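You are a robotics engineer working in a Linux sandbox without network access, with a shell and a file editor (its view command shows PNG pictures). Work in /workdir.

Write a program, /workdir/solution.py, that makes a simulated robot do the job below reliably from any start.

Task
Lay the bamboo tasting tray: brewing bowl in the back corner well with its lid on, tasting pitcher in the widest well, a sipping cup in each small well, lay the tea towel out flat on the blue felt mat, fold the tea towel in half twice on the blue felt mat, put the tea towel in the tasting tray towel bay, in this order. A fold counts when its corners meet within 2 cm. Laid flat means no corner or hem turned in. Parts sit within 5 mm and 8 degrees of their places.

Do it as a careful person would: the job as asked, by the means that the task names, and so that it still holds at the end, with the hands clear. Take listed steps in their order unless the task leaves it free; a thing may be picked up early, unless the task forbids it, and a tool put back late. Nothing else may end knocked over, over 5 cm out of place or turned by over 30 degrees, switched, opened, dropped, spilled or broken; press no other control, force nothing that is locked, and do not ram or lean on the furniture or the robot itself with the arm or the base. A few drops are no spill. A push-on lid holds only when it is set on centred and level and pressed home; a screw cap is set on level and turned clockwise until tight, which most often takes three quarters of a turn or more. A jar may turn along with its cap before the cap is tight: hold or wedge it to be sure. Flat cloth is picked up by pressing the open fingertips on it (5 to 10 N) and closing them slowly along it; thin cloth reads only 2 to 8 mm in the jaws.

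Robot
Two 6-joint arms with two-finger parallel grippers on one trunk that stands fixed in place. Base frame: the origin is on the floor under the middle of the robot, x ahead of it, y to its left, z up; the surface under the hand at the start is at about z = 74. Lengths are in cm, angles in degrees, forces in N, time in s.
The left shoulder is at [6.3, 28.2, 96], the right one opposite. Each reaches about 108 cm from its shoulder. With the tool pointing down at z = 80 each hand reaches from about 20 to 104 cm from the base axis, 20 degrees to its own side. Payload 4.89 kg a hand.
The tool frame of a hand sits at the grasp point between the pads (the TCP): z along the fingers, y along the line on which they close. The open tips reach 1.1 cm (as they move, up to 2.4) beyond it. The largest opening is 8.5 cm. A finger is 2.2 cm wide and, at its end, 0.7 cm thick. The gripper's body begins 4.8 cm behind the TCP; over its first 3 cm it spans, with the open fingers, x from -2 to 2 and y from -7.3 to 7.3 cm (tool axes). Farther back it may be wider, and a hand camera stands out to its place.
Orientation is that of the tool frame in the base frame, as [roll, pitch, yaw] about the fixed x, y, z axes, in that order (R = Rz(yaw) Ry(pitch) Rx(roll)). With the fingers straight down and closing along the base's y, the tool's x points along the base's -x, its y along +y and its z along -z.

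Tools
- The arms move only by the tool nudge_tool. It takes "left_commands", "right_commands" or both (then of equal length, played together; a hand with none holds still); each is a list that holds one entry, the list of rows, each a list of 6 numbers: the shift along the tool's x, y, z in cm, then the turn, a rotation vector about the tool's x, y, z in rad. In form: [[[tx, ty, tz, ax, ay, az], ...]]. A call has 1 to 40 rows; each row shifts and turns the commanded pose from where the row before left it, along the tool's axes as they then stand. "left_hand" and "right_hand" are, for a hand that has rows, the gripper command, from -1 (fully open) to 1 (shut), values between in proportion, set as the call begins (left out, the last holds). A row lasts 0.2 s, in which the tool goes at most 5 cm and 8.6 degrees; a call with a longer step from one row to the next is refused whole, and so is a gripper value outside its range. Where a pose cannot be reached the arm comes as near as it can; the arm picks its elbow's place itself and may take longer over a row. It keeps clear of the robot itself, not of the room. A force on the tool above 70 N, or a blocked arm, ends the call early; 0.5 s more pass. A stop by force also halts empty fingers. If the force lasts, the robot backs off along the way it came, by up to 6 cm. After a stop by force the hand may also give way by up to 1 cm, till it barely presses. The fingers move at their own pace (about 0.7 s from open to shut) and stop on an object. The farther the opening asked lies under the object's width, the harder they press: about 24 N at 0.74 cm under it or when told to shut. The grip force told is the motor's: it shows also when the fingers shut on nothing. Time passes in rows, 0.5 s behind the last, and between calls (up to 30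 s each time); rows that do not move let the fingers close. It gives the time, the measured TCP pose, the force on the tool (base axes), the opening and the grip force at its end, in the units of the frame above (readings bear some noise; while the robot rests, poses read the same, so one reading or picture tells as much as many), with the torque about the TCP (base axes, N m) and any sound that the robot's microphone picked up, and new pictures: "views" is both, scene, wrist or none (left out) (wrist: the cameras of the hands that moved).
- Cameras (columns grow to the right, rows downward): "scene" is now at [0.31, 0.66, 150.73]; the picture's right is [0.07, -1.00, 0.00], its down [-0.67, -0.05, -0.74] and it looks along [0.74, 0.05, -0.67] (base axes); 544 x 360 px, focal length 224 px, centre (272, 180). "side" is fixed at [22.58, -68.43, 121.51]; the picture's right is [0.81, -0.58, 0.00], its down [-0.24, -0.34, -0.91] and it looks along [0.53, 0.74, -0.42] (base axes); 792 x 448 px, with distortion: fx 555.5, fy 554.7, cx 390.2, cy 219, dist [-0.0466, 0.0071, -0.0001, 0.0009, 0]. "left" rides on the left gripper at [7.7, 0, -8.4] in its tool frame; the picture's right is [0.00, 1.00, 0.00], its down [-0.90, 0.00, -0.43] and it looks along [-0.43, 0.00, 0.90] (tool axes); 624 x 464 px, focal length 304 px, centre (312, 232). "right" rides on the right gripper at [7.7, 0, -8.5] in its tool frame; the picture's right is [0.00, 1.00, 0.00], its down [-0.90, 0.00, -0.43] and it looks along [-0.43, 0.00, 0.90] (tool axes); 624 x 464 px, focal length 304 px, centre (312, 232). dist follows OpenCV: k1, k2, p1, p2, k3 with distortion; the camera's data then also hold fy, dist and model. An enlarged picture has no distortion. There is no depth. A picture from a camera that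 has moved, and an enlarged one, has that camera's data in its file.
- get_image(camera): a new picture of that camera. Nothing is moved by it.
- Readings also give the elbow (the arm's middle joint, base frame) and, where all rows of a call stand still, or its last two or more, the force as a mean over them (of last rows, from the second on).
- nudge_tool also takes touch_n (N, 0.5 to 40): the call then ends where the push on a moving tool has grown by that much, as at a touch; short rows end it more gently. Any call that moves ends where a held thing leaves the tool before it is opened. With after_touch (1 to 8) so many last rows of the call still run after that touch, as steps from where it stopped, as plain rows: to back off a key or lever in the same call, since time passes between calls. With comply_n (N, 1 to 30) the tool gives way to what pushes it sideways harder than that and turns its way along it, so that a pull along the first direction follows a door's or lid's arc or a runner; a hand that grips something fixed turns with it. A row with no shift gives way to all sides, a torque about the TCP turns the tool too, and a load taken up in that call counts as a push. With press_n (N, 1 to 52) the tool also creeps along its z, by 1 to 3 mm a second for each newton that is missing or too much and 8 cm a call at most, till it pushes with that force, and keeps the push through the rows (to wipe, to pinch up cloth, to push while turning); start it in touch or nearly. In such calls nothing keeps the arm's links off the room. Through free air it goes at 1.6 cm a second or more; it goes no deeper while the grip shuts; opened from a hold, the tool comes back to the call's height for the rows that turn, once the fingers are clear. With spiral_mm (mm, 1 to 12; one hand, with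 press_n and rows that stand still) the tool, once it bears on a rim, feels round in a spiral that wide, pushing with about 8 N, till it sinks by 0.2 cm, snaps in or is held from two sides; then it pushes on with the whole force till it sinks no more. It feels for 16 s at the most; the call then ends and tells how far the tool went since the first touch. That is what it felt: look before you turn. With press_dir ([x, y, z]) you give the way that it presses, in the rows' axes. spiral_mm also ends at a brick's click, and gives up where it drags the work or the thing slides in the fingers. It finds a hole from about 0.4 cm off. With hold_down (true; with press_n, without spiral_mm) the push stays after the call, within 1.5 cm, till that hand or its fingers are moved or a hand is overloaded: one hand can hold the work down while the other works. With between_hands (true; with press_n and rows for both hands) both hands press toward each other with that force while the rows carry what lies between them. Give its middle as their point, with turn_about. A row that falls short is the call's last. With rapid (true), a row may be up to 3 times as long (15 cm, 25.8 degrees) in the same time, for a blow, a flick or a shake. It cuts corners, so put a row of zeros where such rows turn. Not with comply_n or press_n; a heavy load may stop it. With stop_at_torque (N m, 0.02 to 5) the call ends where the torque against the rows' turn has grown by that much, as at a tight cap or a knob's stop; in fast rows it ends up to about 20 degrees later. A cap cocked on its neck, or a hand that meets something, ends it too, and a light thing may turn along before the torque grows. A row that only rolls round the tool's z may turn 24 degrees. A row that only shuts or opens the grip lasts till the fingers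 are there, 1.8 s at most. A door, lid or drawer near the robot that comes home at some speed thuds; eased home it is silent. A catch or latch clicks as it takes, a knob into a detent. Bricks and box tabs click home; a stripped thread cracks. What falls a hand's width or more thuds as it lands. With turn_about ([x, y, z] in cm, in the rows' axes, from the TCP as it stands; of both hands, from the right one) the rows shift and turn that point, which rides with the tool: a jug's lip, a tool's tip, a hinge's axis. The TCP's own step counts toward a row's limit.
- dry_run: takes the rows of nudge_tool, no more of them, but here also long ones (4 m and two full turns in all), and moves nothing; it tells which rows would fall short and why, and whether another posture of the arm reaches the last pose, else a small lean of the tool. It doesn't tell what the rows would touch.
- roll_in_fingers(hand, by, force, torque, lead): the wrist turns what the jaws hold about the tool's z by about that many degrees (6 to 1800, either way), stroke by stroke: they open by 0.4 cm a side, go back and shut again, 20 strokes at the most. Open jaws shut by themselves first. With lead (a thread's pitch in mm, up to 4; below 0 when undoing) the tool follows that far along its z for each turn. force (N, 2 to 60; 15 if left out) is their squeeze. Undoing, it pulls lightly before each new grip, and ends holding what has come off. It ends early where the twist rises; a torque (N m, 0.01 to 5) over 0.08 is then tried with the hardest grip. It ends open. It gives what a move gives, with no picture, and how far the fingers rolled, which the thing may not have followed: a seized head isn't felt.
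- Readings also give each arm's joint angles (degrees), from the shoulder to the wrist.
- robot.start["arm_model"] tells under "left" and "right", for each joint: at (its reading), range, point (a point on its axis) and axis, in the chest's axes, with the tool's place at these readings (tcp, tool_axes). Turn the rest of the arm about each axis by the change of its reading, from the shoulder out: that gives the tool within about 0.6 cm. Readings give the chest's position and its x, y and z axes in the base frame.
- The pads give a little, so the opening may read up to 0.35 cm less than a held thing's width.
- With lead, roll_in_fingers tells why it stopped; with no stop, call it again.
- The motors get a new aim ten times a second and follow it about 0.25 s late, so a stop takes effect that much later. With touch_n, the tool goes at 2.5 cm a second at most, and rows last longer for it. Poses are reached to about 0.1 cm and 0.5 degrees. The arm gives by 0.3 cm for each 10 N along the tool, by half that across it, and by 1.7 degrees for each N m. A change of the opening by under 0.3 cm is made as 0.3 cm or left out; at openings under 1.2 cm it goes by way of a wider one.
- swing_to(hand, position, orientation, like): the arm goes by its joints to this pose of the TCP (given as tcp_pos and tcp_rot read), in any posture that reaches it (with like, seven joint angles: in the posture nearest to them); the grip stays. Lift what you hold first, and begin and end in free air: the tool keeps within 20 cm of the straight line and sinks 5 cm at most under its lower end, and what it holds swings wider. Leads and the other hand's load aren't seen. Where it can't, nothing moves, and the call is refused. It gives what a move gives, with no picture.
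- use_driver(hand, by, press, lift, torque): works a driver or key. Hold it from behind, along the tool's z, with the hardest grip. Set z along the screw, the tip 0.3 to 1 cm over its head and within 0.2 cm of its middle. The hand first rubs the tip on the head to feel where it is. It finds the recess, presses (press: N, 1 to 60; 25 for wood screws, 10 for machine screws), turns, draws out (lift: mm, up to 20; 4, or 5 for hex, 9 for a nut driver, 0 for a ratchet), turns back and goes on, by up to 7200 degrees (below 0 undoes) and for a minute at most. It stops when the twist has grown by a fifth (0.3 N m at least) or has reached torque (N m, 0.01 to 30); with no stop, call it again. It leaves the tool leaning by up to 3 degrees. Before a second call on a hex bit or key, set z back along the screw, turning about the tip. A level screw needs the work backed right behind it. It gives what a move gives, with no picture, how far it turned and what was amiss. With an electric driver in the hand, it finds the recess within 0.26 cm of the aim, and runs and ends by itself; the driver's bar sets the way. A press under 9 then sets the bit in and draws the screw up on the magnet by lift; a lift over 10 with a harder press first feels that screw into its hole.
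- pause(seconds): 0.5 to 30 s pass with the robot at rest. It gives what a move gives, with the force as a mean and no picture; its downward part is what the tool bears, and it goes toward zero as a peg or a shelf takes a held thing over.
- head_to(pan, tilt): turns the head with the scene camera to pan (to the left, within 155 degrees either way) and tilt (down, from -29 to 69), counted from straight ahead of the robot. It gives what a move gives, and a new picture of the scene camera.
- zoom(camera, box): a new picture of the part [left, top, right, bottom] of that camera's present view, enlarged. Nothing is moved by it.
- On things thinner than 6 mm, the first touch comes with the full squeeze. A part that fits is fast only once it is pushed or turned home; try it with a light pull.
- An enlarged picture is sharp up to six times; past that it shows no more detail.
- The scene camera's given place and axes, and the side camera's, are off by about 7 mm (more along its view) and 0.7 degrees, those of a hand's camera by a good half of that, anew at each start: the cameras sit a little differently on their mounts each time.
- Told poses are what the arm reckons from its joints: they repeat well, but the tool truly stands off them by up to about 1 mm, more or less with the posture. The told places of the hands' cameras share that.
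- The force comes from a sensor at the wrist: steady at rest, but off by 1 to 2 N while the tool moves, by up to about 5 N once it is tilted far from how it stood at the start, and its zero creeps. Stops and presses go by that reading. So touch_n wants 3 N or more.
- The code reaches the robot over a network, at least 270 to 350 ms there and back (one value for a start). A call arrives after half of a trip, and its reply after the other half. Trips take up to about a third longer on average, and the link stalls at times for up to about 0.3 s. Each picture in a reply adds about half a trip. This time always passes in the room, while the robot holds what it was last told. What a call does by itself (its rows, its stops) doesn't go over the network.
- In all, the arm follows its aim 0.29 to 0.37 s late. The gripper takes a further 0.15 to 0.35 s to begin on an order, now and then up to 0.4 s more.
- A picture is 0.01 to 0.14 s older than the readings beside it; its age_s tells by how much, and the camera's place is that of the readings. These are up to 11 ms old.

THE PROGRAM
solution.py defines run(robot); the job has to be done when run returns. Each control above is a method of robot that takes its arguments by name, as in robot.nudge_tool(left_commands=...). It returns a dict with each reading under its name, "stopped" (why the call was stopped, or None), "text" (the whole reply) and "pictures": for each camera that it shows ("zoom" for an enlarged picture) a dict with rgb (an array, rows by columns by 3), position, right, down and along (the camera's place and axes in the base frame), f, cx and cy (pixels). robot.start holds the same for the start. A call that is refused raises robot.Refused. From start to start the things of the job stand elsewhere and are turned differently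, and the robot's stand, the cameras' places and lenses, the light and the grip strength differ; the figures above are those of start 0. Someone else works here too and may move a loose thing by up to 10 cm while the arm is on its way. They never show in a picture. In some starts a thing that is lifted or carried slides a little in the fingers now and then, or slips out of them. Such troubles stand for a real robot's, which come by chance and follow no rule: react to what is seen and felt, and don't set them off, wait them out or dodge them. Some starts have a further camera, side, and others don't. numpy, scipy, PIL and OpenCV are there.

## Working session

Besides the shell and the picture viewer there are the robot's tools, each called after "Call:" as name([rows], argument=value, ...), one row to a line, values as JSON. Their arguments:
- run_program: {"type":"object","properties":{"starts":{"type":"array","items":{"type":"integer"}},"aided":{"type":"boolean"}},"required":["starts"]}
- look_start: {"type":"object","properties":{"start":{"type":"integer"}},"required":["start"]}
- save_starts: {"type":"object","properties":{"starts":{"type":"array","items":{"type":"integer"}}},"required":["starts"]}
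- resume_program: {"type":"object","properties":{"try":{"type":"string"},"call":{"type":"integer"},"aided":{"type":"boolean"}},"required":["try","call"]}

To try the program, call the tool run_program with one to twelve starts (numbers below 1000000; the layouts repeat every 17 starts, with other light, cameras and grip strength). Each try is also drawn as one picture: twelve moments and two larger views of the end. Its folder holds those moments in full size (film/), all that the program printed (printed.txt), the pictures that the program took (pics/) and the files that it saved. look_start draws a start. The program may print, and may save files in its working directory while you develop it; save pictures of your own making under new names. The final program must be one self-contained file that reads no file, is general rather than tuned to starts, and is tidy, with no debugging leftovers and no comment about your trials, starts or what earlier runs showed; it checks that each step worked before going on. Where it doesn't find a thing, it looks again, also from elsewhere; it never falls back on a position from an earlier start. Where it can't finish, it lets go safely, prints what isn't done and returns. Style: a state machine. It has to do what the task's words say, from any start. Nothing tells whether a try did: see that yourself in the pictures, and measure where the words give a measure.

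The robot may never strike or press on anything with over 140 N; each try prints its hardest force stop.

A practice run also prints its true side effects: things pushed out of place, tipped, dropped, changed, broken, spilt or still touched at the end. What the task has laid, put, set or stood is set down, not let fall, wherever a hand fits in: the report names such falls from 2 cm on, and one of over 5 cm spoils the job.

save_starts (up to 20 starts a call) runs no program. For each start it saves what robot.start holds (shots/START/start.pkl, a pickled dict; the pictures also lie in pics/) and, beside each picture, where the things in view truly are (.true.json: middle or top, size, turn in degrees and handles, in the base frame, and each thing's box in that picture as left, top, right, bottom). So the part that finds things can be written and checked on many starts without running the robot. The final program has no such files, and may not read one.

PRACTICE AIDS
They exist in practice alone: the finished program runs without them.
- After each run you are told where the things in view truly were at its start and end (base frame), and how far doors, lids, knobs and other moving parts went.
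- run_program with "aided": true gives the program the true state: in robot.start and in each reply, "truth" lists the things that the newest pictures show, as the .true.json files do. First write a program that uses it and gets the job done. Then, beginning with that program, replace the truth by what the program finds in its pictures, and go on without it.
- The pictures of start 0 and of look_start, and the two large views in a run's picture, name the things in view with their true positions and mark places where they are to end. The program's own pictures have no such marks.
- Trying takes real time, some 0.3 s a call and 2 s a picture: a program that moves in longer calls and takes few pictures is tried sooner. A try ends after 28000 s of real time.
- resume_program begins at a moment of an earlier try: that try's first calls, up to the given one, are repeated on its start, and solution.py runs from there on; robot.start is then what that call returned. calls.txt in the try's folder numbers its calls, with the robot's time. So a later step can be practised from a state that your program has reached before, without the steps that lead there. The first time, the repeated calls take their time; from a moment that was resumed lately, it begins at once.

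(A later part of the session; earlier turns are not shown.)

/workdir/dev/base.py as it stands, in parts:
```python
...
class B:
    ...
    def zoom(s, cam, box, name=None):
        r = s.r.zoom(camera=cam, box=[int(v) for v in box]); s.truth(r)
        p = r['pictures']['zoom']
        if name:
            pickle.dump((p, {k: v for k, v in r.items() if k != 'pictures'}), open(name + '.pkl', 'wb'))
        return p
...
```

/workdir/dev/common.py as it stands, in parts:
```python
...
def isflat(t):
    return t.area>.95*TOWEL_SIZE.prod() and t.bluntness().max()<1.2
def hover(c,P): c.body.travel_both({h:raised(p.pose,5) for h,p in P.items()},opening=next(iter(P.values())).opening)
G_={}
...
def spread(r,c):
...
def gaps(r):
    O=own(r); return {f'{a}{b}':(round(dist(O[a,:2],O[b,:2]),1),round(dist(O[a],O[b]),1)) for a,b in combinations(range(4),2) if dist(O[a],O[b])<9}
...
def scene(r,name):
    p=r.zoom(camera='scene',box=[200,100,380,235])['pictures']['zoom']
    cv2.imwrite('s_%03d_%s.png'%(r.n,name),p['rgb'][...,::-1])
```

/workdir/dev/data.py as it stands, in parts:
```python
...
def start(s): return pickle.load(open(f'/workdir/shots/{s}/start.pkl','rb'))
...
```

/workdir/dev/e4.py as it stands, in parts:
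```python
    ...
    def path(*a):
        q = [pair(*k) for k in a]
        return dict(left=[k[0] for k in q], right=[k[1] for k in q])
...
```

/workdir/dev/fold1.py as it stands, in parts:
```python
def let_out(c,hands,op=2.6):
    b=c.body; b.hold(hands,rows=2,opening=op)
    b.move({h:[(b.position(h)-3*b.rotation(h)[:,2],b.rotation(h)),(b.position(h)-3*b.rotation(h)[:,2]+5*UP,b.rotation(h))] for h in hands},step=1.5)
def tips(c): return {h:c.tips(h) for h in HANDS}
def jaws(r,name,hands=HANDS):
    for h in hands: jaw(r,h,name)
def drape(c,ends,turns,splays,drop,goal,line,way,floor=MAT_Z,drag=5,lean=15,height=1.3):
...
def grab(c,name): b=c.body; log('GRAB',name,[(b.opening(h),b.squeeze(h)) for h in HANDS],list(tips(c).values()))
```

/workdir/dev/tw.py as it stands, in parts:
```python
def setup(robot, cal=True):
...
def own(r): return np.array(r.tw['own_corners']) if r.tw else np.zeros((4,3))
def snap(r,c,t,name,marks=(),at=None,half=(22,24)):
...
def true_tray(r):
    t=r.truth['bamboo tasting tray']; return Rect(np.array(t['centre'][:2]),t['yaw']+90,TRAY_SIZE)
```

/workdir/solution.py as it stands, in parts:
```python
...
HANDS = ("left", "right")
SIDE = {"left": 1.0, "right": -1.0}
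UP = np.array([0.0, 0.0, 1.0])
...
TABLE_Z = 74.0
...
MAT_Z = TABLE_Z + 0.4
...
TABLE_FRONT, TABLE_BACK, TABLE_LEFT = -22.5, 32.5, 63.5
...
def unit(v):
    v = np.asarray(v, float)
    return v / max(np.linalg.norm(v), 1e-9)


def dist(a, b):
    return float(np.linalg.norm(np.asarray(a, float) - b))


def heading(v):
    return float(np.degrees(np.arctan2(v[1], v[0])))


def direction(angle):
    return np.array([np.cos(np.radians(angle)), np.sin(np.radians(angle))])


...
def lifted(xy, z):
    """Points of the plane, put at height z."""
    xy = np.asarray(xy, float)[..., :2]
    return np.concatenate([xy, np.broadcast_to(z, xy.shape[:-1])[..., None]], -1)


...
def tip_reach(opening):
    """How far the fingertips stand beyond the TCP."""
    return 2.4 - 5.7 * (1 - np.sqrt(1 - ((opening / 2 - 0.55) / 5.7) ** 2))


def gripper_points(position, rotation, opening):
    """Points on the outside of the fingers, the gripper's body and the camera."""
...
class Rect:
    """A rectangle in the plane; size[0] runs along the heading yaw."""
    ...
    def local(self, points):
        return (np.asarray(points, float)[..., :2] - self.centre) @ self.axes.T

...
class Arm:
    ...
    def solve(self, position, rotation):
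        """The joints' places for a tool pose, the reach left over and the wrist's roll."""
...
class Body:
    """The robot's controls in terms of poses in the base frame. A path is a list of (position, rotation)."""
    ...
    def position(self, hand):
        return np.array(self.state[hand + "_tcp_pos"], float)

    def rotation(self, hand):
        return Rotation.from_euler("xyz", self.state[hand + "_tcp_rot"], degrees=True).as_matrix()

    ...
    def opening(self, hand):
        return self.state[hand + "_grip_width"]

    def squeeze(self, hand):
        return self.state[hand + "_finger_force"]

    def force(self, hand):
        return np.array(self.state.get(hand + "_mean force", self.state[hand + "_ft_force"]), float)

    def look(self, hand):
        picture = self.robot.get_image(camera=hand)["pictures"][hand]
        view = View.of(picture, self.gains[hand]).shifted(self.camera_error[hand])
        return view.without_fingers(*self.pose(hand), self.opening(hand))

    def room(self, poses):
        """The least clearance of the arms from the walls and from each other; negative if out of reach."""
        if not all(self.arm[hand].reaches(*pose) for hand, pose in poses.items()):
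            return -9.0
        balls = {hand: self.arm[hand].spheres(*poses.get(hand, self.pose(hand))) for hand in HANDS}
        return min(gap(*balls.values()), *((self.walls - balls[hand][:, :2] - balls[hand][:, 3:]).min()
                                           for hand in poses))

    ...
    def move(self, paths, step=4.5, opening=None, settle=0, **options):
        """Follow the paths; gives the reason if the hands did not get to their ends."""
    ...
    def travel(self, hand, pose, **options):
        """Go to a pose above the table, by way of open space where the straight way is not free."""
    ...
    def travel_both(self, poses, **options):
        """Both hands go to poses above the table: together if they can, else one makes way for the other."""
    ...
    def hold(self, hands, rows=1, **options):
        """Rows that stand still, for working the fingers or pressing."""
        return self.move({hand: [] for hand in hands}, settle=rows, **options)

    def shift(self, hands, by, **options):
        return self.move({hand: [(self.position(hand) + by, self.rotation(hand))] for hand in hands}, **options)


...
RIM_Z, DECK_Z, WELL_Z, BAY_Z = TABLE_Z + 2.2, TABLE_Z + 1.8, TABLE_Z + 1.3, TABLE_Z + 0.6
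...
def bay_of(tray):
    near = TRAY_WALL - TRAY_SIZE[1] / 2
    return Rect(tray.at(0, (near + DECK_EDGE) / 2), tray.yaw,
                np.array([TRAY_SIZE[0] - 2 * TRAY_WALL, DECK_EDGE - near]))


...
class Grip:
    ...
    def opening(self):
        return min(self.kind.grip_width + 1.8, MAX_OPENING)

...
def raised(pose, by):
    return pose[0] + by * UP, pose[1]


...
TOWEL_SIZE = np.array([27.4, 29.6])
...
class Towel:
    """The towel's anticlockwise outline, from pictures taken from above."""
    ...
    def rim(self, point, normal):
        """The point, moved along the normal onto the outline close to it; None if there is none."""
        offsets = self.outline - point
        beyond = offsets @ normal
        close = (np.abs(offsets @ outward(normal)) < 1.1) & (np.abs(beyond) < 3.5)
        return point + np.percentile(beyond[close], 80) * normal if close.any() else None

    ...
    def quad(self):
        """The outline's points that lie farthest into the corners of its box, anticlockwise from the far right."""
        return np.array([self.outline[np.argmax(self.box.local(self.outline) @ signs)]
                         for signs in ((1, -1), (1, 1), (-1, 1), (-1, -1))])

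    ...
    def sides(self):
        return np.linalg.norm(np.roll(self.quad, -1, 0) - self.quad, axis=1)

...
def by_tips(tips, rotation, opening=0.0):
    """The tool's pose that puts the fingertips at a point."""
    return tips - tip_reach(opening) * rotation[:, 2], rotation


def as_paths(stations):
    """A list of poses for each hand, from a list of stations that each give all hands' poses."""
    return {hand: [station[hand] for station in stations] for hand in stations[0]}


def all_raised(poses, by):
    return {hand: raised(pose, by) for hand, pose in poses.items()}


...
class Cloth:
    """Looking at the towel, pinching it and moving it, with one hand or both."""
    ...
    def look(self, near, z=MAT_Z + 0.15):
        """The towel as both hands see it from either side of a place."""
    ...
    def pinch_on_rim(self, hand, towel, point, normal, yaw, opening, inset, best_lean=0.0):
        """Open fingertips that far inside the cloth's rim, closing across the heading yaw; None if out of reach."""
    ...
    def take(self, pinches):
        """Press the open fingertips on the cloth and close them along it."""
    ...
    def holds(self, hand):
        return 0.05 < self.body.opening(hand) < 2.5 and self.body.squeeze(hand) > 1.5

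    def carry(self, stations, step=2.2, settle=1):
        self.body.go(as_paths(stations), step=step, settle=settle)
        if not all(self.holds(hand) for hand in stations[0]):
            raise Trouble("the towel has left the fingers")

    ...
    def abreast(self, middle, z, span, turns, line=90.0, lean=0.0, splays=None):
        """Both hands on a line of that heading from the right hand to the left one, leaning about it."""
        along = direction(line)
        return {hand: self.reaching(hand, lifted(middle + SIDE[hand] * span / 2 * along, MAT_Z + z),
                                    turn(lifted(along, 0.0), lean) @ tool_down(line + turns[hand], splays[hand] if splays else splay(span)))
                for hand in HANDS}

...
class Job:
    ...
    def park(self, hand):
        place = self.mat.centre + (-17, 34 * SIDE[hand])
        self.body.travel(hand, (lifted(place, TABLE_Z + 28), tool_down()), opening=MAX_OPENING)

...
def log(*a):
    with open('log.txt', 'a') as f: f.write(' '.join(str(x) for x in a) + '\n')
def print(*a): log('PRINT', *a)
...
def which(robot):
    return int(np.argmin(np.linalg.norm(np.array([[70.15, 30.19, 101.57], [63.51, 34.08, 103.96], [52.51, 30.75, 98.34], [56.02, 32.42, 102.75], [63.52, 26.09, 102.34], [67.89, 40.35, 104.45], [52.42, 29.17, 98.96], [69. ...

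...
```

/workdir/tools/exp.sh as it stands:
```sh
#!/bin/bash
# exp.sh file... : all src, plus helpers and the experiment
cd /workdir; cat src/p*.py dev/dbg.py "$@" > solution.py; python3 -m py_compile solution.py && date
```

```bash
cd /workdir
cat > dev/e17.py <<'E'
TT={'left':180,'right':0}; SP={'left':12,'right':12}
def side(r,name,point,half=14.):
    p=r.start['pictures'].get('side')
    if p is None: return
    q=(np.array(point)-p['position'])@np.column_stack([p['right'],p['down'],p['along']]); u=np.array([p['cx'],p['cy']])+p['f']*q[:2]/q[2]; w=p['f']*half/q[2]
    z=r.zoom(camera='side',box=[int(u[0]-w),int(u[1]-w*.65),int(u[0]+w),int(u[1]+w*.65)])['pictures']['zoom']
    cv2.imwrite('s_%03d_%s_side.png'%(r.n,name),z['rgb'][...,::-1])
def both(c,points,z,lean):
    l,rr=points['left'],points['right']
    return c.abreast((l+rr)/2,z,dist(l,rr),TT,heading(l-rr),lean,SP)
def near_end(t,depth):
    o=t.outline; x0=o[:,0].min(); o=o[o[:,0]<x0+depth]
    return {h:o[np.argmax(-o[:,0]+SIDE[h]*o[:,1])] for h in HANDS}
def fold_one(r,c,t):
    T={'left':180,'right':180}; q=t.quad; half=(TOWEL_SIZE[1] if t.box.size[0]>t.box.size[1] else TOWEL_SIZE[0])/2-.1
    ends={'left':q[1]+half*unit(q[2]-q[1]),'right':q[0]+half*unit(q[3]-q[0])}; line=heading(ends['left']-ends['right'])
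    P={h:c.pinch_on_rim(h,t,e,SIDE[h]*direction(line),line+T[h],4.,1.6,0) for h,e in ends.items()}
    hover(c,P); c.take(P); grab(c,'f0')
    S=drape(c,tips(c),T,None,half-2,c.mat.centre+(-2.5,5.5),180,1)
    c.carry(S[:6],step=2.2); c.carry(S[6:],step=1.2); r.get_image(camera='left'); log('LAID',own(r).tolist(),gaps(r))
    return S[-1]
def press_drag(r,c,poses,by):
    b=c.body; b.travel_both(all_raised(poses,4),opening=0.); b.move(as_paths([all_raised(poses,1.2)]),step=2); b.move(as_paths([poses]),step=.4,touch_n=3)
    b.hold(HANDS,rows=4,press_n=3.5); b.shift(HANDS,np.array([-by,0,0]),step=.5,press_n=3.5); log('DRAGGED',[b.force(h) for h in HANDS]); b.shift(HANDS,6*UP,step=2.)
def slide(r,c,t,mode,by,E):
    b=c.body; q=t.quad; u=unit(q[1]-q[2]); n=np.array([0.,1.])
    if mode=='regrip':
        o=3.2; P={h:by_tips(p+2.4*rot[:,2]+(0,-.3,0),rot,o) for h,(p,rot) in E.items()}
        P={h:raised(p,MAT_Z+.1-gripper_points(*p,o)[:,2].min()) for h,p in P.items()}
        b.travel_both(all_raised(P,4),opening=o); b.move(as_paths([P]),step=.8,touch_n=4); b.shift(HANDS,.25*UP,step=.5); b.hold(HANDS,rows=2,opening=0.); grab(c,'re'); b.shift(HANDS,.5*UP,step=.5)
        b.shift(HANDS,np.array([-by,0,0]),step=1.); let_out(c,HANDS)
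    if mode=='spine':
        a,e=(t.rim(p,n)-1.0*n for p in (q[2]+4.5*u,q[1]-3*u))
        press_drag(r,c,c.abreast((a+e)/2,0.,dist(a,e),{'left':180,'right':180},heading(a-e)),by)
    if mode=='end':
        a,e=t.rim(q[2]+4.5*u,n)-1.6*n,t.rim(q[3]+4.5*u,-n)+2.2*n
        press_drag(r,c,both(c,{'left':a,'right':e},0.,0.),by)
def lower_tip(c,ys,x,z,lean,o):
    """poses with the lower fingertip's inner edge at x, z"""
    out={}
    for h,(p,rot) in both(c,{h:np.array([x,y]) for h,y in ys.items()},z-MAT_Z,lean).items():
        n=rot[:,1]*np.sign(rot[2,1]); out[h]=by_tips(p+tip_reach(0)*rot[:,2]+o/2*n,rot,o)
    return out
def clamp(r,c,t,lean,name,o=6.):
    b=c.body; edge=c.mat.centre[0]+TABLE_FRONT; O=t.outline; K={}
    for h in HANDS:
        xs=np.arange(edge+2,edge+10); ys=[(O[np.abs(O[:,0]-x)<.3,1]*SIDE[h]).max()*SIDE[h] for x in xs]; K[h]=np.polyval(np.polyfit(xs,ys,1),edge-1)
    ys={h:K[h]-SIDE[h]*2. for h in HANDS}; L=lambda x,z,ln=lean: lower_tip(c,ys,edge+x,TABLE_Z+z,ln,o)
    b.travel_both(L(-4,10,lean/2),opening=o)
    why=b.move(as_paths([L(-4.2,0),L(-3.2,-3.3)]),step=3.)
    if why: log('SHORT',why,b.state['text'][-400:])
    log('IN',b.move(as_paths([L(-.55,-3.3),L(-.55,.9)]),step=1.,touch_n=8)); jaws(r,name+'open',['right']); side(r,name+'open',(edge,ys['right'],75),9)
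    b.hold(HANDS,rows=3,opening=0.); grab(c,name); r.get_image(camera='right'); log('HELD',own(r).tolist(),K)
    return K
def slide_out(c):
    b=c.body; b.hold(HANDS,rows=2,opening=1.6)
    b.move({h:[(b.position(h)+d,b.rotation(h)) for d in ((-3.2,0,.3),(-5,0,3),(-5,0,9))] for h in HANDS},step=1.)
def fold_two(r,c,t,length,endlean):
    b=c.body; edge=c.mat.centre[0]+TABLE_FRONT; far=t.quad[:2].mean(0); bite=edge-(far[0]-length)-.25
    K=clamp(r,c,t,-75,'f1'); pts={h:c.tips(h)[:2] for h in HANDS}; free=length-bite; half=free-length/2; log('BITE',bite)
    off={h:np.array([bite-.4,pts[h][1]-K[h]]) for h in HANDS}
    at=lambda x,z,ln: both(c,{h:np.array([x,pts[h][1]]) for h in HANDS},z,ln)
    c.carry([at(edge+1.5,5,-70),at(edge+5,15,-35),at(edge+7,free+2.5,0),at(edge+4.5,free+1.5,0)],step=2.); scene(r,'f1hang'); log('HANG',own(r).tolist(),list(tips(c).values()))
    c.carry([at(edge+8,free-3,0),at(edge+26,11,8),at(edge+29.5,10,8),at(edge+23,half-.5,-5)],step=1.5)
    c.views=[b.look(h) for h in HANDS]; t=Towel(c.views,np.array([edge+15,pts['left'][1]-5])); B=near_end(t,6); snap(r,c,t,'mid',list(B.values()),half=(28,22)); log('MID',B,off,gaps(r))
    G={h:B[h]+off[h] for h in HANDS}; mid=(G['left']+G['right'])/2; span=dist(pts['left'],pts['right']); line=heading(G['left']-G['right'])
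    A=lambda back,z,ln: c.abreast(mid+back*direction(line-90),z,span,TT,line,ln,SP)
    c.carry([A(half*.45,half*.72,-25),A(1.6,4.2,-48),A(.1,1.7 if endlean>-60 else 2.,endlean)],step=1.2); side(r,'f1laid',(*mid+(5,0),76)); r.get_image(camera='right'); log('LAID2',own(r).tolist(),list(tips(c).values())); slide_out(c)
def pinned_close(c,hands,inward,o):
    b=c.body
    for _ in range(3):
        b.hold(hands,rows=4,press_n=4)
        if all(b.force(h)[2]>2 for h in hands): break
    for w in [*np.linspace(o,1.3,6)[1:],0.]:
        b.shift(hands,lifted(inward,0.)*(o-max(w,.5))/2,step=.25,opening=w,press_n=4,settle=1); o=w
    b.shift(hands,.6*UP,step=.4)
    for h in hands:
        if c.holds(h) and b.squeeze(h)<12: b.hold([h],opening=b.opening(h)+.35); b.hold([h],rows=2,opening=0.)
def stow(r,c,j,t,mode,deep):
    b=c.body; a,e=t.quad[1],t.quad[0]; line=heading(a-e); n=direction(line-90); o=deep+1.7
    hands=HANDS if mode=='two' else ['left']; span=dist(a,e)-4.4 if mode=='two' else 0.; sp=SP if mode=='two' else {h:0 for h in HANDS}
    m=t.rim((a+e)/2,n)+(1.7-o/2)*n
    A=lambda m,z,line,ln: {h:p for h,p in c.abreast(m,z,span,TT,line,ln,sp).items() if h in hands}
    P={h:by_tips(p+2.4*rot[:,2],rot,o) for h,(p,rot) in A(m,.4,line,8).items()}
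    if mode=='two': b.travel_both(all_raised(P,5),opening=o)
    else: j.park('right'); b.travel('left',raised(P['left'],5),opening=o)
    b.move(as_paths([all_raised(P,.2)]),step=.5,touch_n=4); jaws(r,'spine',['left'])
    if mode=='sym':
        b.hold(hands,rows=4,press_n=4); b.hold(hands,rows=2,opening=0.,press_n=4); b.shift(hands,.6*UP,step=.4)
    else: pinned_close(c,hands,-n,o)
    grab(c,'bay'); jaws(r,'spineshut',['left']); side(r,'spine',(*m-5*n,76)); log('HELD2',own(r).tolist(),gaps(r))
    m=np.mean([c.tips(h)[:2] for h in hands],0); free=12.; bay=bay_of(true_tray(r)); L=bay.yaw+90
    sp={'left':4,'right':22} if mode=='two' else sp
    c.carry([A(m-2*n,5,line,0),A(m-7*n,free+5,line,0),A(bay.at(-7.5,0),free+5,L,0),A(bay.at(-7.5,0),free+2,L,0)],step=2.); scene(r,'bayhang'); side(r,'bayhang',(*bay.at(-7.5,0),82)); log('HANG2',own(r).tolist(),gaps(r))
    c.carry([A(bay.at(-4,0),free-1,L,0),A(bay.at(3,0),4,L,10),A(bay.at(5.5,0),1.7,L,12)],step=1.2); let_out(c,hands)
    t=c.look(bay.centre,BAY_Z+.5); snap(r,c,t,'bay',at=bay.centre,half=(28,22)); log('GAPS2',gaps(r),bay.local(own(r)).round(1).tolist())
def run2(robot):
    v=which(robot); r,j,b,c=setup(robot); G_.update(r=r,c=c,j=j); r.head_to(pan=-4,tilt=48)
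    mode=['keep','regrip','spine','end'][v%4]; over=[2.4,3.0][v//2%2^v%2]; smode=['one','two','sym'][v%3]; deep=[2.4,3.2][v//6]; endlean=[-55,-65][v//3%2]
    log("VARIANT",mode,over,smode,deep,endlean); edge=c.mat.centre[0]+TABLE_FRONT
    t=spread(r,c)
    if not isflat(t): return
    length=(t.sides[0]+t.sides[2])/2+.2; log('LENGTH',length,t.sides)
    E=fold_one(r,c,t)
    if mode=='keep': b.shift(HANDS,np.array([edge-over+1.6-c.tips('left')[0],0,0]),step=1.)
    let_out(c,HANDS)
    t=c.look(c.mat.centre); snap(r,c,t,'fold0',half=(28,22)); log('GAPS0',gaps(r))
    if mode!='keep':
        length=(t.sides[1]+t.sides[3])/2+.2; log('LENGTH',length)
        slide(r,c,t,mode,t.quad[2:,0].mean()-(edge-over),E)
        t=c.look(c.mat.centre-(10,0)); snap(r,c,t,'edge',half=(28,22)); log('GAPS0b',gaps(r))
    fold_two(r,c,t,length,endlean)
    t=c.look(c.mat.centre-(5,0)); snap(r,c,t,'fold1',half=(28,22)); log('GAPS1',gaps(r)); side(r,'fold1',(*t.centre,76))
    stow(r,c,j,t,smode,deep)
E
tools/exp.sh dev/tw.py dev/common.py dev/fold1.py dev/e17.py
cat > out/t7.py <<'E'
import sys; sys.path.insert(0,'/workdir/dev'); sys.path.insert(0,'/workdir')
from data import *
import solution as L
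np.set_printoptions(precision=1,suppress=True,linewidth=200)
class R: pass
r=R(); r.start=start(0); b=L.Body(r); mat=L.Rect(np.array([81,-5.5]),0.,np.array([36.,35.])); b.walls=mat.centre+(L.TABLE_BACK,L.TABLE_LEFT)+L.WALL_GAP; c=L.Cloth(b,mat)
ys={'left':-1.2,'right':-11.6}
for x,z,ln in ((-4,10,-37),(-4.2,0,-75),(-3.2,-3.3,-75),(-.55,-3.3,-75),(-.55,.9,-75)):
    P=L.lower_tip(c,ys,58.5+x,74+z,ln,6.); print(x,z,b.room(P),[P[h][0] for h in P],[b.arm[h].solve(*P[h])['roll'] for h in P], L.gripper_points(*P['left'],6.)[[0,1,2,3,4,5]].tolist() if x>-1 and z<0 else '')
for y in (23.5,30):
  for x,z,ln in ((66,17,0),(70,11,0),(77,4,10),(80,1.7,12)):
    P=c.abreast(np.array([x,y]),z,10,L.TT,90,ln,{'left':4,'right':22}); print(y,x,b.room(P),[b.arm[h].solve(*P[h])['spare'] for h in P])
P=c.abreast(np.array([80,-6.5]),.4,10,L.TT,90,8,L.SP); print(b.room(P))
P=c.abreast(np.array([79,0]),0,20,{'left':180,'right':180},180); print(b.room(P))
P=c.abreast(np.array([70,0]),0,20,{'left':180,'right':180},180); print(b.room(P))
S=L.drape(c,{'left':np.array([80,6,74.8]),'right':np.array([80,-18,74.8])},{'left':180,'right':180},None,12.8,mat.centre+(-2.5,5.5),180,1); print([round(b.room(s),1) for s in S])
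E
python3 out/t7.py; grep -c side start0/pics/*.json | head -0; for k in 0 1 2 3 4 5 6 7 8 9 10 11; do ls shots/$k/pics | grep -c side.png; done | tr '\n' ' '
```

```text
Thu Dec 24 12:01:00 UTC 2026
-4 10 7.14191699547687 [array([55.8, -0.8, 87.2]), array([ 55.8, -12. ,  87.2])] [np.float64(64.89763532572829), np.float64(-76.39913557102045)] 
-4.2 0 7.14191699547687 [array([53.3, -0.8, 77.4]), array([ 53.3, -12. ,  77.4])] [np.float64(79.35347975165975), np.float64(-84.08802401886248)] 
-3.2 -3.3 7.14191699547687 [array([54.3, -0.8, 74.1]), array([ 54.3, -12. ,  74.1])] [np.float64(79.61635411271166), np.float64(-84.26467474227348)] 
-0.55 -3.3 7.14191699547687 [array([57. , -0.8, 74.1]), array([ 57. , -12. ,  74.1])] [np.float64(80.25936994969842), np.float64(-84.6888321930263)] [[57.72909000107686, -2.2759623608071857, 70.7591926558114], [59.28200427169199, -2.2759623608071866, 76.55474761354581], [57.949999999999996, -1.199999999999999, 70.7], [59.50291427061512, -1.2000000000000002, 76.49555495773441], [58.17090999892313, -0.12403763919281297, 70.64080734418859], [59.723824269538255, -0.12403763919281385, 76.436362301923]]
-0.55 0.9 7.14191699547687 [array([57. , -0.8, 78.3]), array([ 57. , -12. ,  78.3])] [np.float64(80.25936994969842), np.float64(-84.6888321930263)] 
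23.5 66 7.370406120212512 [np.float64(27.40827772596895), np.float64(11.817868872042709)]
23.5 70 7.370406120212512 [np.float64(25.7003872590641), np.float64(10.02737678755743)]
23.5 77 7.370406120212512 [np.float64(15.405841306071366), np.float64(1.7443802832350883)]
23.5 80 8.511323767284157 [np.float64(11.742019603556102), np.float64(2.005322497060405)]
30 66 4.775643302454877 [np.float64(28.21952768130234), np.float64(7.568941578354895)]
30 70 4.6702364704024815 [np.float64(26.506956319579487), np.float64(5.841430598069351)]
30 77 4.415068800209741 [np.float64(16.10940995038608), np.float64(1.2875846728302776)]
30 80 4.345816255104327 [np.float64(12.414895466521969), np.float64(1.2628502893298759)]
6.960973600784826
-0.078967302880109
1.3186371907103176
[8.6, 8.6, 8.6, 8.6, 6.1, 3.6, 3.8, 1.2, 1.3]
1 1 1 1 1 1 1 1 1 1 1 1 
```

```bash
cd /workdir; python3 - <<'E'
s=open('dev/e17.py').read()
s=s.replace("q[1]-3*u))","q[1]-1.8*u))").replace("{'left':180,'right':180},heading(a-e)),by)","{'left':180,'right':180},heading(a-e),0.,{'left':5,'right':3}),by)")
open('dev/e17.py','w').write(s)
E
tools/exp.sh dev/tw.py dev/common.py dev/fold1.py dev/e17.py
cat >> out/t7.py <<'E'
for x in (79,70): P=c.abreast(np.array([x,0]),0,21,{'left':180,'right':180},180,0,{'left':5,'right':3}); print(b.room(P))
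E
python3 out/t7.py | tail -2
```

```text
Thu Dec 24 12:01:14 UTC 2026
2.036334658177392
2.9510481779475857
```

Call:
run_program(starts=[0,1,2,3,4,5,6,7,8,9,10,11], aided=true)

```text
start 0: the program ran to its end; ended at 222 s after 106 calls; force stops 0; side effects: none; picture: runs/025_start0/film.png
truly, at the start (base frame, cm): bamboo tasting tray middle [73.7, 30.3, 75.1], turned -91.0 degrees; brewing bowl middle [91.9, 48.8, 76.4], turned -7.0 degrees; tasting pitcher middle [90.9, 25.2, 76.4], turned -3.0 degrees; sipping cup middle [91.5, 16.2, 75.4], turned 2.0 degrees; sipping cup middle [104.1, 18.1, 75.4], turned -13.0 degrees; brewing bowl lid middle [96.8, 34.3, 75.3], turned 4.0 degrees; tea towel middle [77.4, -31.9, 75.4], its own corners [[80.0, -33.5, 74.1], [85.5, -37.3, 74.1], [72.6, -39.1, 74.1], [66.9, -22.2, 74.7]], 37% lying open; blue felt mat top [81.0, -5.5, 74.4], turned -90.0 degrees; tasting tray towel bay top [73.6, 23.5, 74.6], turned -91.0 degrees; bamboo size sign middle [74.0, -56.0, 80.9], turned -85.0 degrees
truly, at the end (base frame, cm): bamboo tasting tray middle [73.7, 30.3, 75.1], turned -91.0 degrees; brewing bowl middle [91.9, 48.8, 76.4], turned -7.0 degrees; tasting pitcher middle [90.9, 25.2, 76.4], turned -3.0 degrees; sipping cup middle [91.5, 16.2, 75.4], turned 2.0 degrees; sipping cup middle [104.1, 18.1, 75.4], turned -13.0 degrees; brewing bowl lid middle [96.8, 34.3, 75.3], turned 4.0 degrees; tea towel middle [71.2, 22.1, 76.4], its own corners [[67.0, 14.7, 74.7], [71.2, 14.9, 74.7], [67.8, 17.4, 75.3], [68.4, 17.0, 77.6]], 20% lying open; blue felt mat top [81.0, -5.5, 74.4], turned -90.0 degrees; tasting tray towel bay top [73.6, 23.5, 74.6], turned -91.0 degrees

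start 1: the program ran to its end; ended at 251 s after 119 calls; force stops 0; side effects: none; picture: runs/025_start1/film.png
truly, at the start (base frame, cm): bamboo tasting tray middle [72.2, 36.6, 75.1], turned -86.0 degrees; brewing bowl middle [93.8, 48.5, 76.4], turned 17.0 degrees; tasting pitcher middle [94.2, 27.5, 76.4], turned -7.0 degrees; sipping cup middle [89.0, 16.7, 75.4], turned 9.0 degrees; sipping cup middle [104.8, 15.4, 75.4], turned -21.0 degrees; brewing bowl lid middle [96.0, 35.7, 75.3], turned 3.0 degrees; tea towel middle [77.4, -31.9, 75.4], its own corners [[80.0, -33.5, 74.1], [85.5, -37.3, 74.1], [72.6, -39.1, 74.1], [66.9, -22.2, 74.7]], 37% lying open; blue felt mat top [81.0, -5.5, 74.4], turned -90.0 degrees; tasting tray towel bay top [72.7, 29.8, 74.6], turned -86.0 degrees; bamboo size sign middle [74.0, -56.0, 80.9], turned -85.0 degrees; folded green t-shirt middle [74.3, -55.7, 77.1], turned -89.0 degrees; folded green t-shirt middle [75.4, -56.4, 75.0], turned -91.0 degrees
truly, at the end (base frame, cm): bamboo tasting tray middle [72.2, 36.6, 75.1], turned -86.0 degrees; brewing bowl middle [93.8, 48.5, 76.4], turned 17.0 degrees; tasting pitcher middle [94.2, 27.5, 76.4], turned -7.0 degrees; sipping cup middle [89.0, 16.7, 75.4], turned 9.0 degrees; sipping cup middle [104.8, 15.4, 75.4], turned -21.0 degrees; brewing bowl lid middle [96.0, 35.7, 75.3], turned 3.0 degrees; tea towel middle [73.2, 29.7, 75.4], its own corners [[67.6, 22.1, 74.8], [69.2, 20.3, 74.7], [68.1, 23.2, 74.7], [77.0, 34.7, 76.6]], 26% lying open; blue felt mat top [81.0, -5.5, 74.4], turned -90.0 degrees; tasting tray towel bay top [72.7, 29.8, 74.6], turned -86.0 degrees

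start 2: the program ran to its end; ended at 224 s after 107 calls; force stops 0; side effects: none; picture: runs/025_start2/film.png
truly, at the start (base frame, cm): bamboo tasting tray middle [74.0, 32.7, 75.1], turned -86.0 degrees; brewing bowl middle [93.2, 45.3, 76.4], turned 11.0 degrees; tasting pitcher middle [94.6, 27.7, 76.4], turned -10.0 degrees; sipping cup middle [90.8, 19.5, 75.4], turned -14.0 degrees; sipping cup middle [101.0, 17.4, 75.4], turned 21.0 degrees; brewing bowl lid middle [96.8, 35.9, 75.3], turned 2.0 degrees; tea towel middle [77.4, -31.9, 75.4], its own corners [[80.0, -33.5, 74.1], [85.5, -37.3, 74.1], [72.6, -39.1, 74.1], [66.9, -22.2, 74.7]], 37% lying open; blue felt mat top [81.0, -5.5, 74.4], turned -90.0 degrees; tasting tray towel bay top [74.4, 25.9, 74.6], turned -86.0 degrees
truly, at the end (base frame, cm): bamboo tasting tray middle [74.0, 32.7, 75.1], turned -86.0 degrees; brewing bowl middle [93.2, 45.3, 76.4], turned 11.0 degrees; tasting pitcher middle [94.6, 27.7, 76.4], turned -10.0 degrees; sipping cup middle [90.8, 19.5, 75.4], turned -14.0 degrees; sipping cup middle [101.0, 17.4, 75.4], turned 21.0 degrees; brewing bowl lid middle [96.8, 35.9, 75.3], turned 2.0 degrees; tea towel middle [74.7, 25.9, 75.0], its own corners [[69.1, 18.8, 75.5], [69.0, 19.6, 74.7], [69.1, 18.3, 74.7], [68.9, 19.5, 75.8]], 27% lying open; blue felt mat top [81.0, -5.5, 74.4], turned -90.0 degrees; tasting tray towel bay top [74.4, 25.9, 74.6], turned -86.0 degrees

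start 3: the program ran to its end; ended at 160 s after 76 calls; force stops 0; side effects: tt towel is still touched; picture: runs/025_start3/film.png
truly, at the start (base frame, cm): bamboo tasting tray middle [72.8, 36.4, 75.1], turned -96.0 degrees; brewing bowl middle [94.2, 49.5, 76.4], turned -22.0 degrees; tasting pitcher middle [92.6, 27.2, 76.4], turned -4.0 degrees; sipping cup middle [91.0, 15.9, 75.4], turned 3.0 degrees; sipping cup middle [103.6, 7.7, 75.4], turned -34.0 degrees; brewing bowl lid middle [95.3, 38.0, 75.3], turned -14.0 degrees; tea towel middle [77.4, -31.9, 75.4], its own corners [[80.0, -33.5, 74.1], [85.5, -37.3, 74.1], [72.6, -39.1, 74.1], [66.9, -22.2, 74.7]], 37% lying open; blue felt mat top [81.0, -5.5, 74.4], turned -90.0 degrees; tasting tray towel bay top [72.1, 29.6, 74.6], turned -96.0 degrees; bamboo size sign middle [74.0, -56.0, 80.9], turned -85.0 degrees; folded green t-shirt middle [74.3, -55.7, 77.1], turned -89.0 degrees; folded green t-shirt middle [75.4, -56.4, 75.0], turned -91.0 degrees
truly, at the end (base frame, cm): bamboo tasting tray middle [72.8, 36.4, 75.1], turned -96.0 degrees; brewing bowl middle [94.2, 49.5, 76.4], turned -22.0 degrees; tasting pitcher middle [92.6, 27.2, 76.4], turned -4.0 degrees; sipping cup middle [91.0, 15.9, 75.4], turned 3.0 degrees; sipping cup middle [103.6, 7.7, 75.4], turned -34.0 degrees; brewing bowl lid middle [95.3, 38.0, 75.3], turned -14.0 degrees; tea towel middle [69.2, -11.3, 83.5], its own corners [[58.7, -12.9, 75.4], [85.6, -12.1, 74.6], [60.3, -12.0, 75.9], [63.0, -12.3, 103.3]], 17% lying open; blue felt mat top [81.0, -5.5, 74.4], turned -90.0 degrees; tasting tray towel bay top [72.1, 29.6, 74.6], turned -96.0 degrees

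start 4: the program ran to its end; ended at 228 s after 107 calls; force stops 0; side effects: none; picture: runs/025_start4/film.png
truly, at the start (base frame, cm): bamboo tasting tray middle [71.6, 35.5, 75.1], turned -88.0 degrees; brewing bowl middle [101.4, 36.8, 76.4], turned -3.0 degrees; tasting pitcher middle [87.8, 26.3, 76.4], turned 12.0 degrees; sipping cup middle [91.0, 16.3, 75.4], turned 5.0 degrees; sipping cup middle [96.4, 24.9, 75.4], turned -22.0 degrees; brewing bowl lid middle [91.4, 40.0, 75.3], turned 3.0 degrees; tea towel middle [77.4, -31.9, 75.4], its own corners [[80.0, -33.5, 74.1], [85.5, -37.3, 74.1], [72.6, -39.1, 74.1], [66.9, -22.2, 74.7]], 37% lying open; blue felt mat top [81.0, -5.5, 74.4], turned -90.0 degrees; tasting tray towel bay top [71.8, 28.7, 74.6], turned -88.0 degrees; bamboo size sign middle [74.0, -56.0, 80.9], turned -85.0 degrees; folded green t-shirt middle [74.3, -55.7, 77.1], turned -89.0 degrees; folded green t-shirt middle [75.4, -56.4, 75.0], turned -91.0 degrees
truly, at the end (base frame, cm): bamboo tasting tray middle [71.6, 35.5, 75.1], turned -88.0 degrees; brewing bowl middle [101.4, 36.8, 76.4], turned -3.0 degrees; tasting pitcher middle [87.8, 26.3, 76.4], turned 12.0 degrees; sipping cup middle [91.0, 16.3, 75.4], turned 5.0 degrees; sipping cup middle [96.4, 24.9, 75.4], turned -22.0 degrees; brewing bowl lid middle [91.4, 40.0, 75.3], turned 3.0 degrees; tea towel middle [72.3, 29.9, 75.7], its own corners [[64.3, 26.4, 74.7], [65.6, 26.9, 74.8], [70.4, 21.9, 74.7], [67.1, 22.4, 74.7]], 27% lying open; blue felt mat top [81.0, -5.5, 74.4], turned -90.0 degrees; tasting tray towel bay top [71.8, 28.7, 74.6], turned -88.0 degrees

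start 5: the program ran to its end; ended at 236 s after 111 calls; force stops 0; side effects: none; picture: runs/025_start5/film.png
truly, at the start (base frame, cm): bamboo tasting tray middle [73.3, 36.4, 75.1], turned -94.0 degrees; brewing bowl middle [97.3, 47.7, 76.4], turned 16.0 degrees; tasting pitcher middle [94.0, 28.0, 76.4], turned 0.0 degrees; sipping cup middle [91.6, 17.1, 75.4], turned 4.0 degrees; sipping cup middle [100.4, 19.0, 75.4], turned 5.0 degrees; brewing bowl lid middle [97.5, 35.9, 75.3], turned 3.0 degrees; tea towel middle [77.4, -31.9, 75.4], its own corners [[80.0, -33.5, 74.1], [85.5, -37.3, 74.1], [72.6, -39.1, 74.1], [66.9, -22.2, 74.7]], 37% lying open; blue felt mat top [81.0, -5.5, 74.4], turned -90.0 degrees; tasting tray towel bay top [72.8, 29.6, 74.6], turned -94.0 degrees
truly, at the end (base frame, cm): bamboo tasting tray middle [73.3, 36.4, 75.1], turned -94.0 degrees; brewing bowl middle [97.3, 47.7, 76.4], turned 16.0 degrees; tasting pitcher middle [94.0, 28.0, 76.4], turned 0.0 degrees; sipping cup middle [91.6, 17.1, 75.4], turned 4.0 degrees; sipping cup middle [100.4, 19.0, 75.4], turned 5.0 degrees; brewing bowl lid middle [97.5, 35.9, 75.3], turned 3.0 degrees; tea towel middle [70.9, 29.0, 76.4], its own corners [[67.9, 22.4, 74.7], [72.0, 20.9, 74.9], [66.3, 24.2, 74.8], [67.7, 25.5, 75.9]], 21% lying open; blue felt mat top [81.0, -5.5, 74.4], turned -90.0 degrees; tasting tray towel bay top [72.8, 29.6, 74.6], turned -94.0 degrees

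start 6: the program ran to its end; ended at 230 s after 113 calls; force stops 0; side effects: none; picture: runs/025_start6/film.png
truly, at the start (base frame, cm): bamboo tasting tray middle [72.8, 34.3, 75.1], turned -91.0 degrees; brewing bowl middle [97.0, 44.5, 76.4], turned -24.0 degrees; tasting pitcher middle [93.6, 26.7, 76.4], turned 4.0 degrees; sipping cup middle [89.1, 18.6, 75.4], turned -23.0 degrees; sipping cup middle [103.5, 18.4, 75.4], turned -5.0 degrees; brewing bowl lid middle [95.8, 35.2, 75.3], turned 4.0 degrees; tea towel middle [77.4, -31.9, 75.4], its own corners [[80.0, -33.5, 74.1], [85.5, -37.3, 74.1], [72.6, -39.1, 74.1], [66.9, -22.2, 74.7]], 37% lying open; blue felt mat top [81.0, -5.5, 74.4], turned -90.0 degrees; tasting tray towel bay top [72.6, 27.5, 74.6], turned -91.0 degrees; bamboo size sign middle [74.0, -56.0, 80.9], turned -85.0 degrees; folded green t-shirt middle [74.3, -55.7, 77.1], turned -89.0 degrees
truly, at the end (base frame, cm): bamboo tasting tray middle [72.8, 34.3, 75.1], turned -91.0 degrees; brewing bowl middle [97.0, 44.5, 76.4], turned -24.0 degrees; tasting pitcher middle [93.6, 26.7, 76.4], turned 4.0 degrees; sipping cup middle [89.1, 18.6, 75.4], turned -23.0 degrees; sipping cup middle [103.5, 18.4, 75.4], turned -5.0 degrees; brewing bowl lid middle [95.8, 35.2, 75.3], turned 4.0 degrees; tea towel middle [74.1, 27.5, 75.7], its own corners [[67.7, 22.6, 74.7], [67.6, 22.8, 74.7], [69.8, 21.9, 74.7], [68.5, 21.2, 74.7]], 23% lying open; blue felt mat top [81.0, -5.5, 74.4], turned -90.0 degrees; tasting tray towel bay top [72.6, 27.5, 74.6], turned -91.0 degrees

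start 7: the program ran to its end; ended at 170 s after 80 calls; force stops 0; side effects: none; picture: runs/025_start7/film.png
truly, at the start (base frame, cm): bamboo tasting tray middle [74.0, 35.4, 75.1], turned -88.0 degrees; brewing bowl middle [92.3, 44.0, 76.4], turned 4.0 degrees; tasting pitcher middle [91.5, 27.5, 76.4], turned -6.0 degrees; sipping cup middle [90.3, 15.4, 75.4], turned -2.0 degrees; sipping cup middle [104.9, 16.1, 75.4], turned 22.0 degrees; brewing bowl lid middle [94.0, 35.7, 75.3], turned -6.0 degrees; tea towel middle [77.4, -31.9, 75.4], its own corners [[80.0, -33.5, 74.1], [85.5, -37.3, 74.1], [72.6, -39.1, 74.1], [66.9, -22.2, 74.7]], 37% lying open; blue felt mat top [81.0, -5.5, 74.4], turned -90.0 degrees; tasting tray towel bay top [74.2, 28.6, 74.6], turned -88.0 degrees
truly, at the end (base frame, cm): bamboo tasting tray middle [74.0, 35.4, 75.1], turned -88.0 degrees; brewing bowl middle [92.3, 44.0, 76.4], turned 4.0 degrees; tasting pitcher middle [91.5, 27.5, 76.4], turned -6.0 degrees; sipping cup middle [90.3, 15.4, 75.4], turned -2.0 degrees; sipping cup middle [104.9, 16.1, 75.4], turned 22.0 degrees; brewing bowl lid middle [94.0, 35.7, 75.3], turned -6.0 degrees; tea towel middle [72.1, -5.9, 74.6], its own corners [[60.4, -13.6, 74.2], [86.7, -11.3, 74.5], [85.6, -12.8, 74.5], [58.1, -13.2, 74.4]], 52% lying open; blue felt mat top [81.0, -5.5, 74.4], turned -90.0 degrees; tasting tray towel bay top [74.2, 28.6, 74.6], turned -88.0 degrees

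start 8: the program ran to its end; ended at 246 s after 116 calls; force stops 0; side effects: none; picture: runs/025_start8/film.png
truly, at the start (base frame, cm): bamboo tasting tray middle [74.0, 32.0, 75.1], turned -90.0 degrees; brewing bowl middle [96.0, 47.1, 76.4], turned -3.0 degrees; tasting pitcher middle [91.9, 27.1, 76.4], turned -2.0 degrees; sipping cup middle [91.3, 14.8, 75.4], turned -3.0 degrees; sipping cup middle [100.4, 12.9, 75.4], turned 26.0 degrees; brewing bowl lid middle [92.5, 35.7, 75.3], turned 27.0 degrees; tea towel middle [77.4, -31.9, 75.4], its own corners [[80.0, -33.5, 74.1], [85.5, -37.3, 74.1], [72.6, -39.1, 74.1], [66.9, -22.2, 74.7]], 37% lying open; blue felt mat top [81.0, -5.5, 74.4], turned -90.0 degrees; tasting tray towel bay top [74.0, 25.2, 74.6], turned -90.0 degrees; bamboo size sign middle [74.0, -56.0, 80.9], turned -85.0 degrees; folded green t-shirt middle [74.3, -55.7, 77.1], turned -89.0 degrees; folded green t-shirt middle [75.4, -56.4, 75.0], turned -91.0 degrees
truly, at the end (base frame, cm): bamboo tasting tray middle [74.0, 32.0, 75.1], turned -90.0 degrees; brewing bowl middle [96.0, 47.1, 76.4], turned -3.0 degrees; tasting pitcher middle [91.9, 27.1, 76.4], turned -2.0 degrees; sipping cup middle [91.3, 14.8, 75.4], turned -3.0 degrees; sipping cup middle [100.4, 12.9, 75.4], turned 26.0 degrees; brewing bowl lid middle [92.5, 35.7, 75.3], turned 27.0 degrees; tea towel middle [72.1, 24.4, 76.6], its own corners [[67.5, 18.3, 74.8], [66.5, 21.4, 74.7], [69.8, 19.3, 74.7], [68.4, 19.4, 74.7]], 21% lying open; blue felt mat top [81.0, -5.5, 74.4], turned -90.0 degrees; tasting tray towel bay top [74.0, 25.2, 74.6], turned -90.0 degrees

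start 9: the program ran to its end; ended at 168 s after 80 calls; force stops 0; side effects: tt towel is still touched; picture: runs/025_start9/film.png
truly, at the start (base frame, cm): bamboo tasting tray middle [74.6, 33.8, 75.1], turned -89.0 degrees; brewing bowl middle [97.5, 47.7, 76.4], turned -1.0 degrees; tasting pitcher middle [94.3, 27.3, 76.4], turned -4.0 degrees; sipping cup middle [91.3, 14.4, 75.4], turned -11.0 degrees; sipping cup middle [101.4, 19.7, 75.4], turned -2.0 degrees; brewing bowl lid middle [91.2, 39.7, 75.3], turned 1.0 degrees; tea towel middle [77.4, -31.9, 75.4], its own corners [[80.0, -33.5, 74.1], [85.5, -37.3, 74.1], [72.6, -39.1, 74.1], [66.9, -22.2, 74.7]], 37% lying open; blue felt mat top [81.0, -5.5, 74.4], turned -90.0 degrees; tasting tray towel bay top [74.7, 27.0, 74.6], turned -89.0 degrees
truly, at the end (base frame, cm): bamboo tasting tray middle [74.6, 33.8, 75.1], turned -89.0 degrees; brewing bowl middle [97.5, 47.7, 76.4], turned -1.0 degrees; tasting pitcher middle [94.3, 27.3, 76.4], turned -4.0 degrees; sipping cup middle [91.3, 14.4, 75.4], turned -11.0 degrees; sipping cup middle [101.4, 19.7, 75.4], turned -2.0 degrees; brewing bowl lid middle [91.2, 39.7, 75.3], turned 1.0 degrees; tea towel middle [63.3, -2.7, 88.3], its own corners [[56.3, -9.3, 97.3], [66.6, -4.6, 74.5], [69.1, -3.1, 74.5], [58.4, -8.8, 94.5]], 13% lying open; blue felt mat top [81.0, -5.5, 74.4], turned -90.0 degrees; tasting tray towel bay top [74.7, 27.0, 74.6], turned -89.0 degrees

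start 10: the program ran to its end; ended at 281 s after 130 calls; force stops 0; side effects: none; picture: runs/025_start10/film.png
truly, at the start (base frame, cm): bamboo tasting tray middle [72.3, 32.0, 75.1], turned -94.0 degrees; brewing bowl middle [94.5, 45.7, 76.4], turned 5.0 degrees; tasting pitcher middle [90.5, 24.4, 76.4], turned -9.0 degrees; sipping cup middle [89.6, 16.9, 75.4], turned -2.0 degrees; sipping cup middle [99.0, 15.8, 75.4], turned 11.0 degrees; brewing bowl lid middle [96.7, 35.4, 75.3], turned -15.0 degrees; tea towel middle [77.4, -31.9, 75.4], its own corners [[80.0, -33.5, 74.1], [85.5, -37.3, 74.1], [72.6, -39.1, 74.1], [66.9, -22.2, 74.7]], 37% lying open; blue felt mat top [81.0, -5.5, 74.4], turned -90.0 degrees; tasting tray towel bay top [71.8, 25.2, 74.6], turned -94.0 degrees
truly, at the end (base frame, cm): bamboo tasting tray middle [72.3, 32.0, 75.1], turned -94.0 degrees; brewing bowl middle [94.5, 45.7, 76.4], turned 5.0 degrees; tasting pitcher middle [90.5, 24.4, 76.4], turned -9.0 degrees; sipping cup middle [89.6, 16.9, 75.4], turned -2.0 degrees; sipping cup middle [99.0, 15.8, 75.4], turned 11.0 degrees; brewing bowl lid middle [96.7, 35.4, 75.3], turned -15.0 degrees; tea towel middle [72.8, 27.0, 75.3], its own corners [[65.4, 21.1, 75.1], [75.3, 28.6, 74.9], [63.7, 24.9, 74.7], [65.7, 19.9, 76.1]], 29% lying open; blue felt mat top [81.0, -5.5, 74.4], turned -90.0 degrees; tasting tray towel bay top [71.8, 25.2, 74.6], turned -94.0 degrees

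start 11: the program ran to its end; ended at 165 s after 78 calls; force stops 0; side effects: none; picture: runs/025_start11/film.png
truly, at the start (base frame, cm): bamboo tasting tray middle [73.4, 36.6, 75.1], turned -89.0 degrees; brewing bowl middle [98.4, 43.9, 76.4], turned 2.0 degrees; tasting pitcher middle [94.1, 27.2, 76.4], turned -5.0 degrees; sipping cup middle [90.1, 15.4, 75.4], turned -16.0 degrees; sipping cup middle [102.1, 9.8, 75.4], turned -13.0 degrees; brewing bowl lid middle [90.5, 35.5, 75.3], turned 1.0 degrees; tea towel middle [77.4, -31.9, 75.4], its own corners [[80.0, -33.5, 74.1], [85.5, -37.3, 74.1], [72.6, -39.1, 74.1], [66.9, -22.2, 74.7]], 37% lying open; blue felt mat top [81.0, -5.5, 74.4], turned -90.0 degrees; tasting tray towel bay top [73.6, 29.8, 74.6], turned -89.0 degrees; bamboo size sign middle [74.0, -56.0, 80.9], turned -85.0 degrees; folded green t-shirt middle [74.3, -55.7, 77.1], turned -89.0 degrees; folded green t-shirt middle [75.4, -56.4, 75.0], turned -91.0 degrees
truly, at the end (base frame, cm): bamboo tasting tray middle [73.4, 36.6, 75.1], turned -89.0 degrees; brewing bowl middle [98.4, 43.9, 76.4], turned 2.0 degrees; tasting pitcher middle [94.1, 27.2, 76.4], turned -5.0 degrees; sipping cup middle [90.1, 15.4, 75.4], turned -16.0 degrees; sipping cup middle [102.1, 9.8, 75.4], turned -13.0 degrees; brewing bowl lid middle [90.5, 35.5, 75.3], turned 1.0 degrees; tea towel middle [71.4, -6.0, 74.5], its own corners [[58.5, -13.4, 74.5], [85.7, -11.7, 74.5], [84.9, -12.8, 74.6], [58.1, -13.0, 74.3]], 51% lying open; blue felt mat top [81.0, -5.5, 74.4], turned -90.0 degrees; tasting tray towel bay top [73.6, 29.8, 74.6], turned -89.0 degrees
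```

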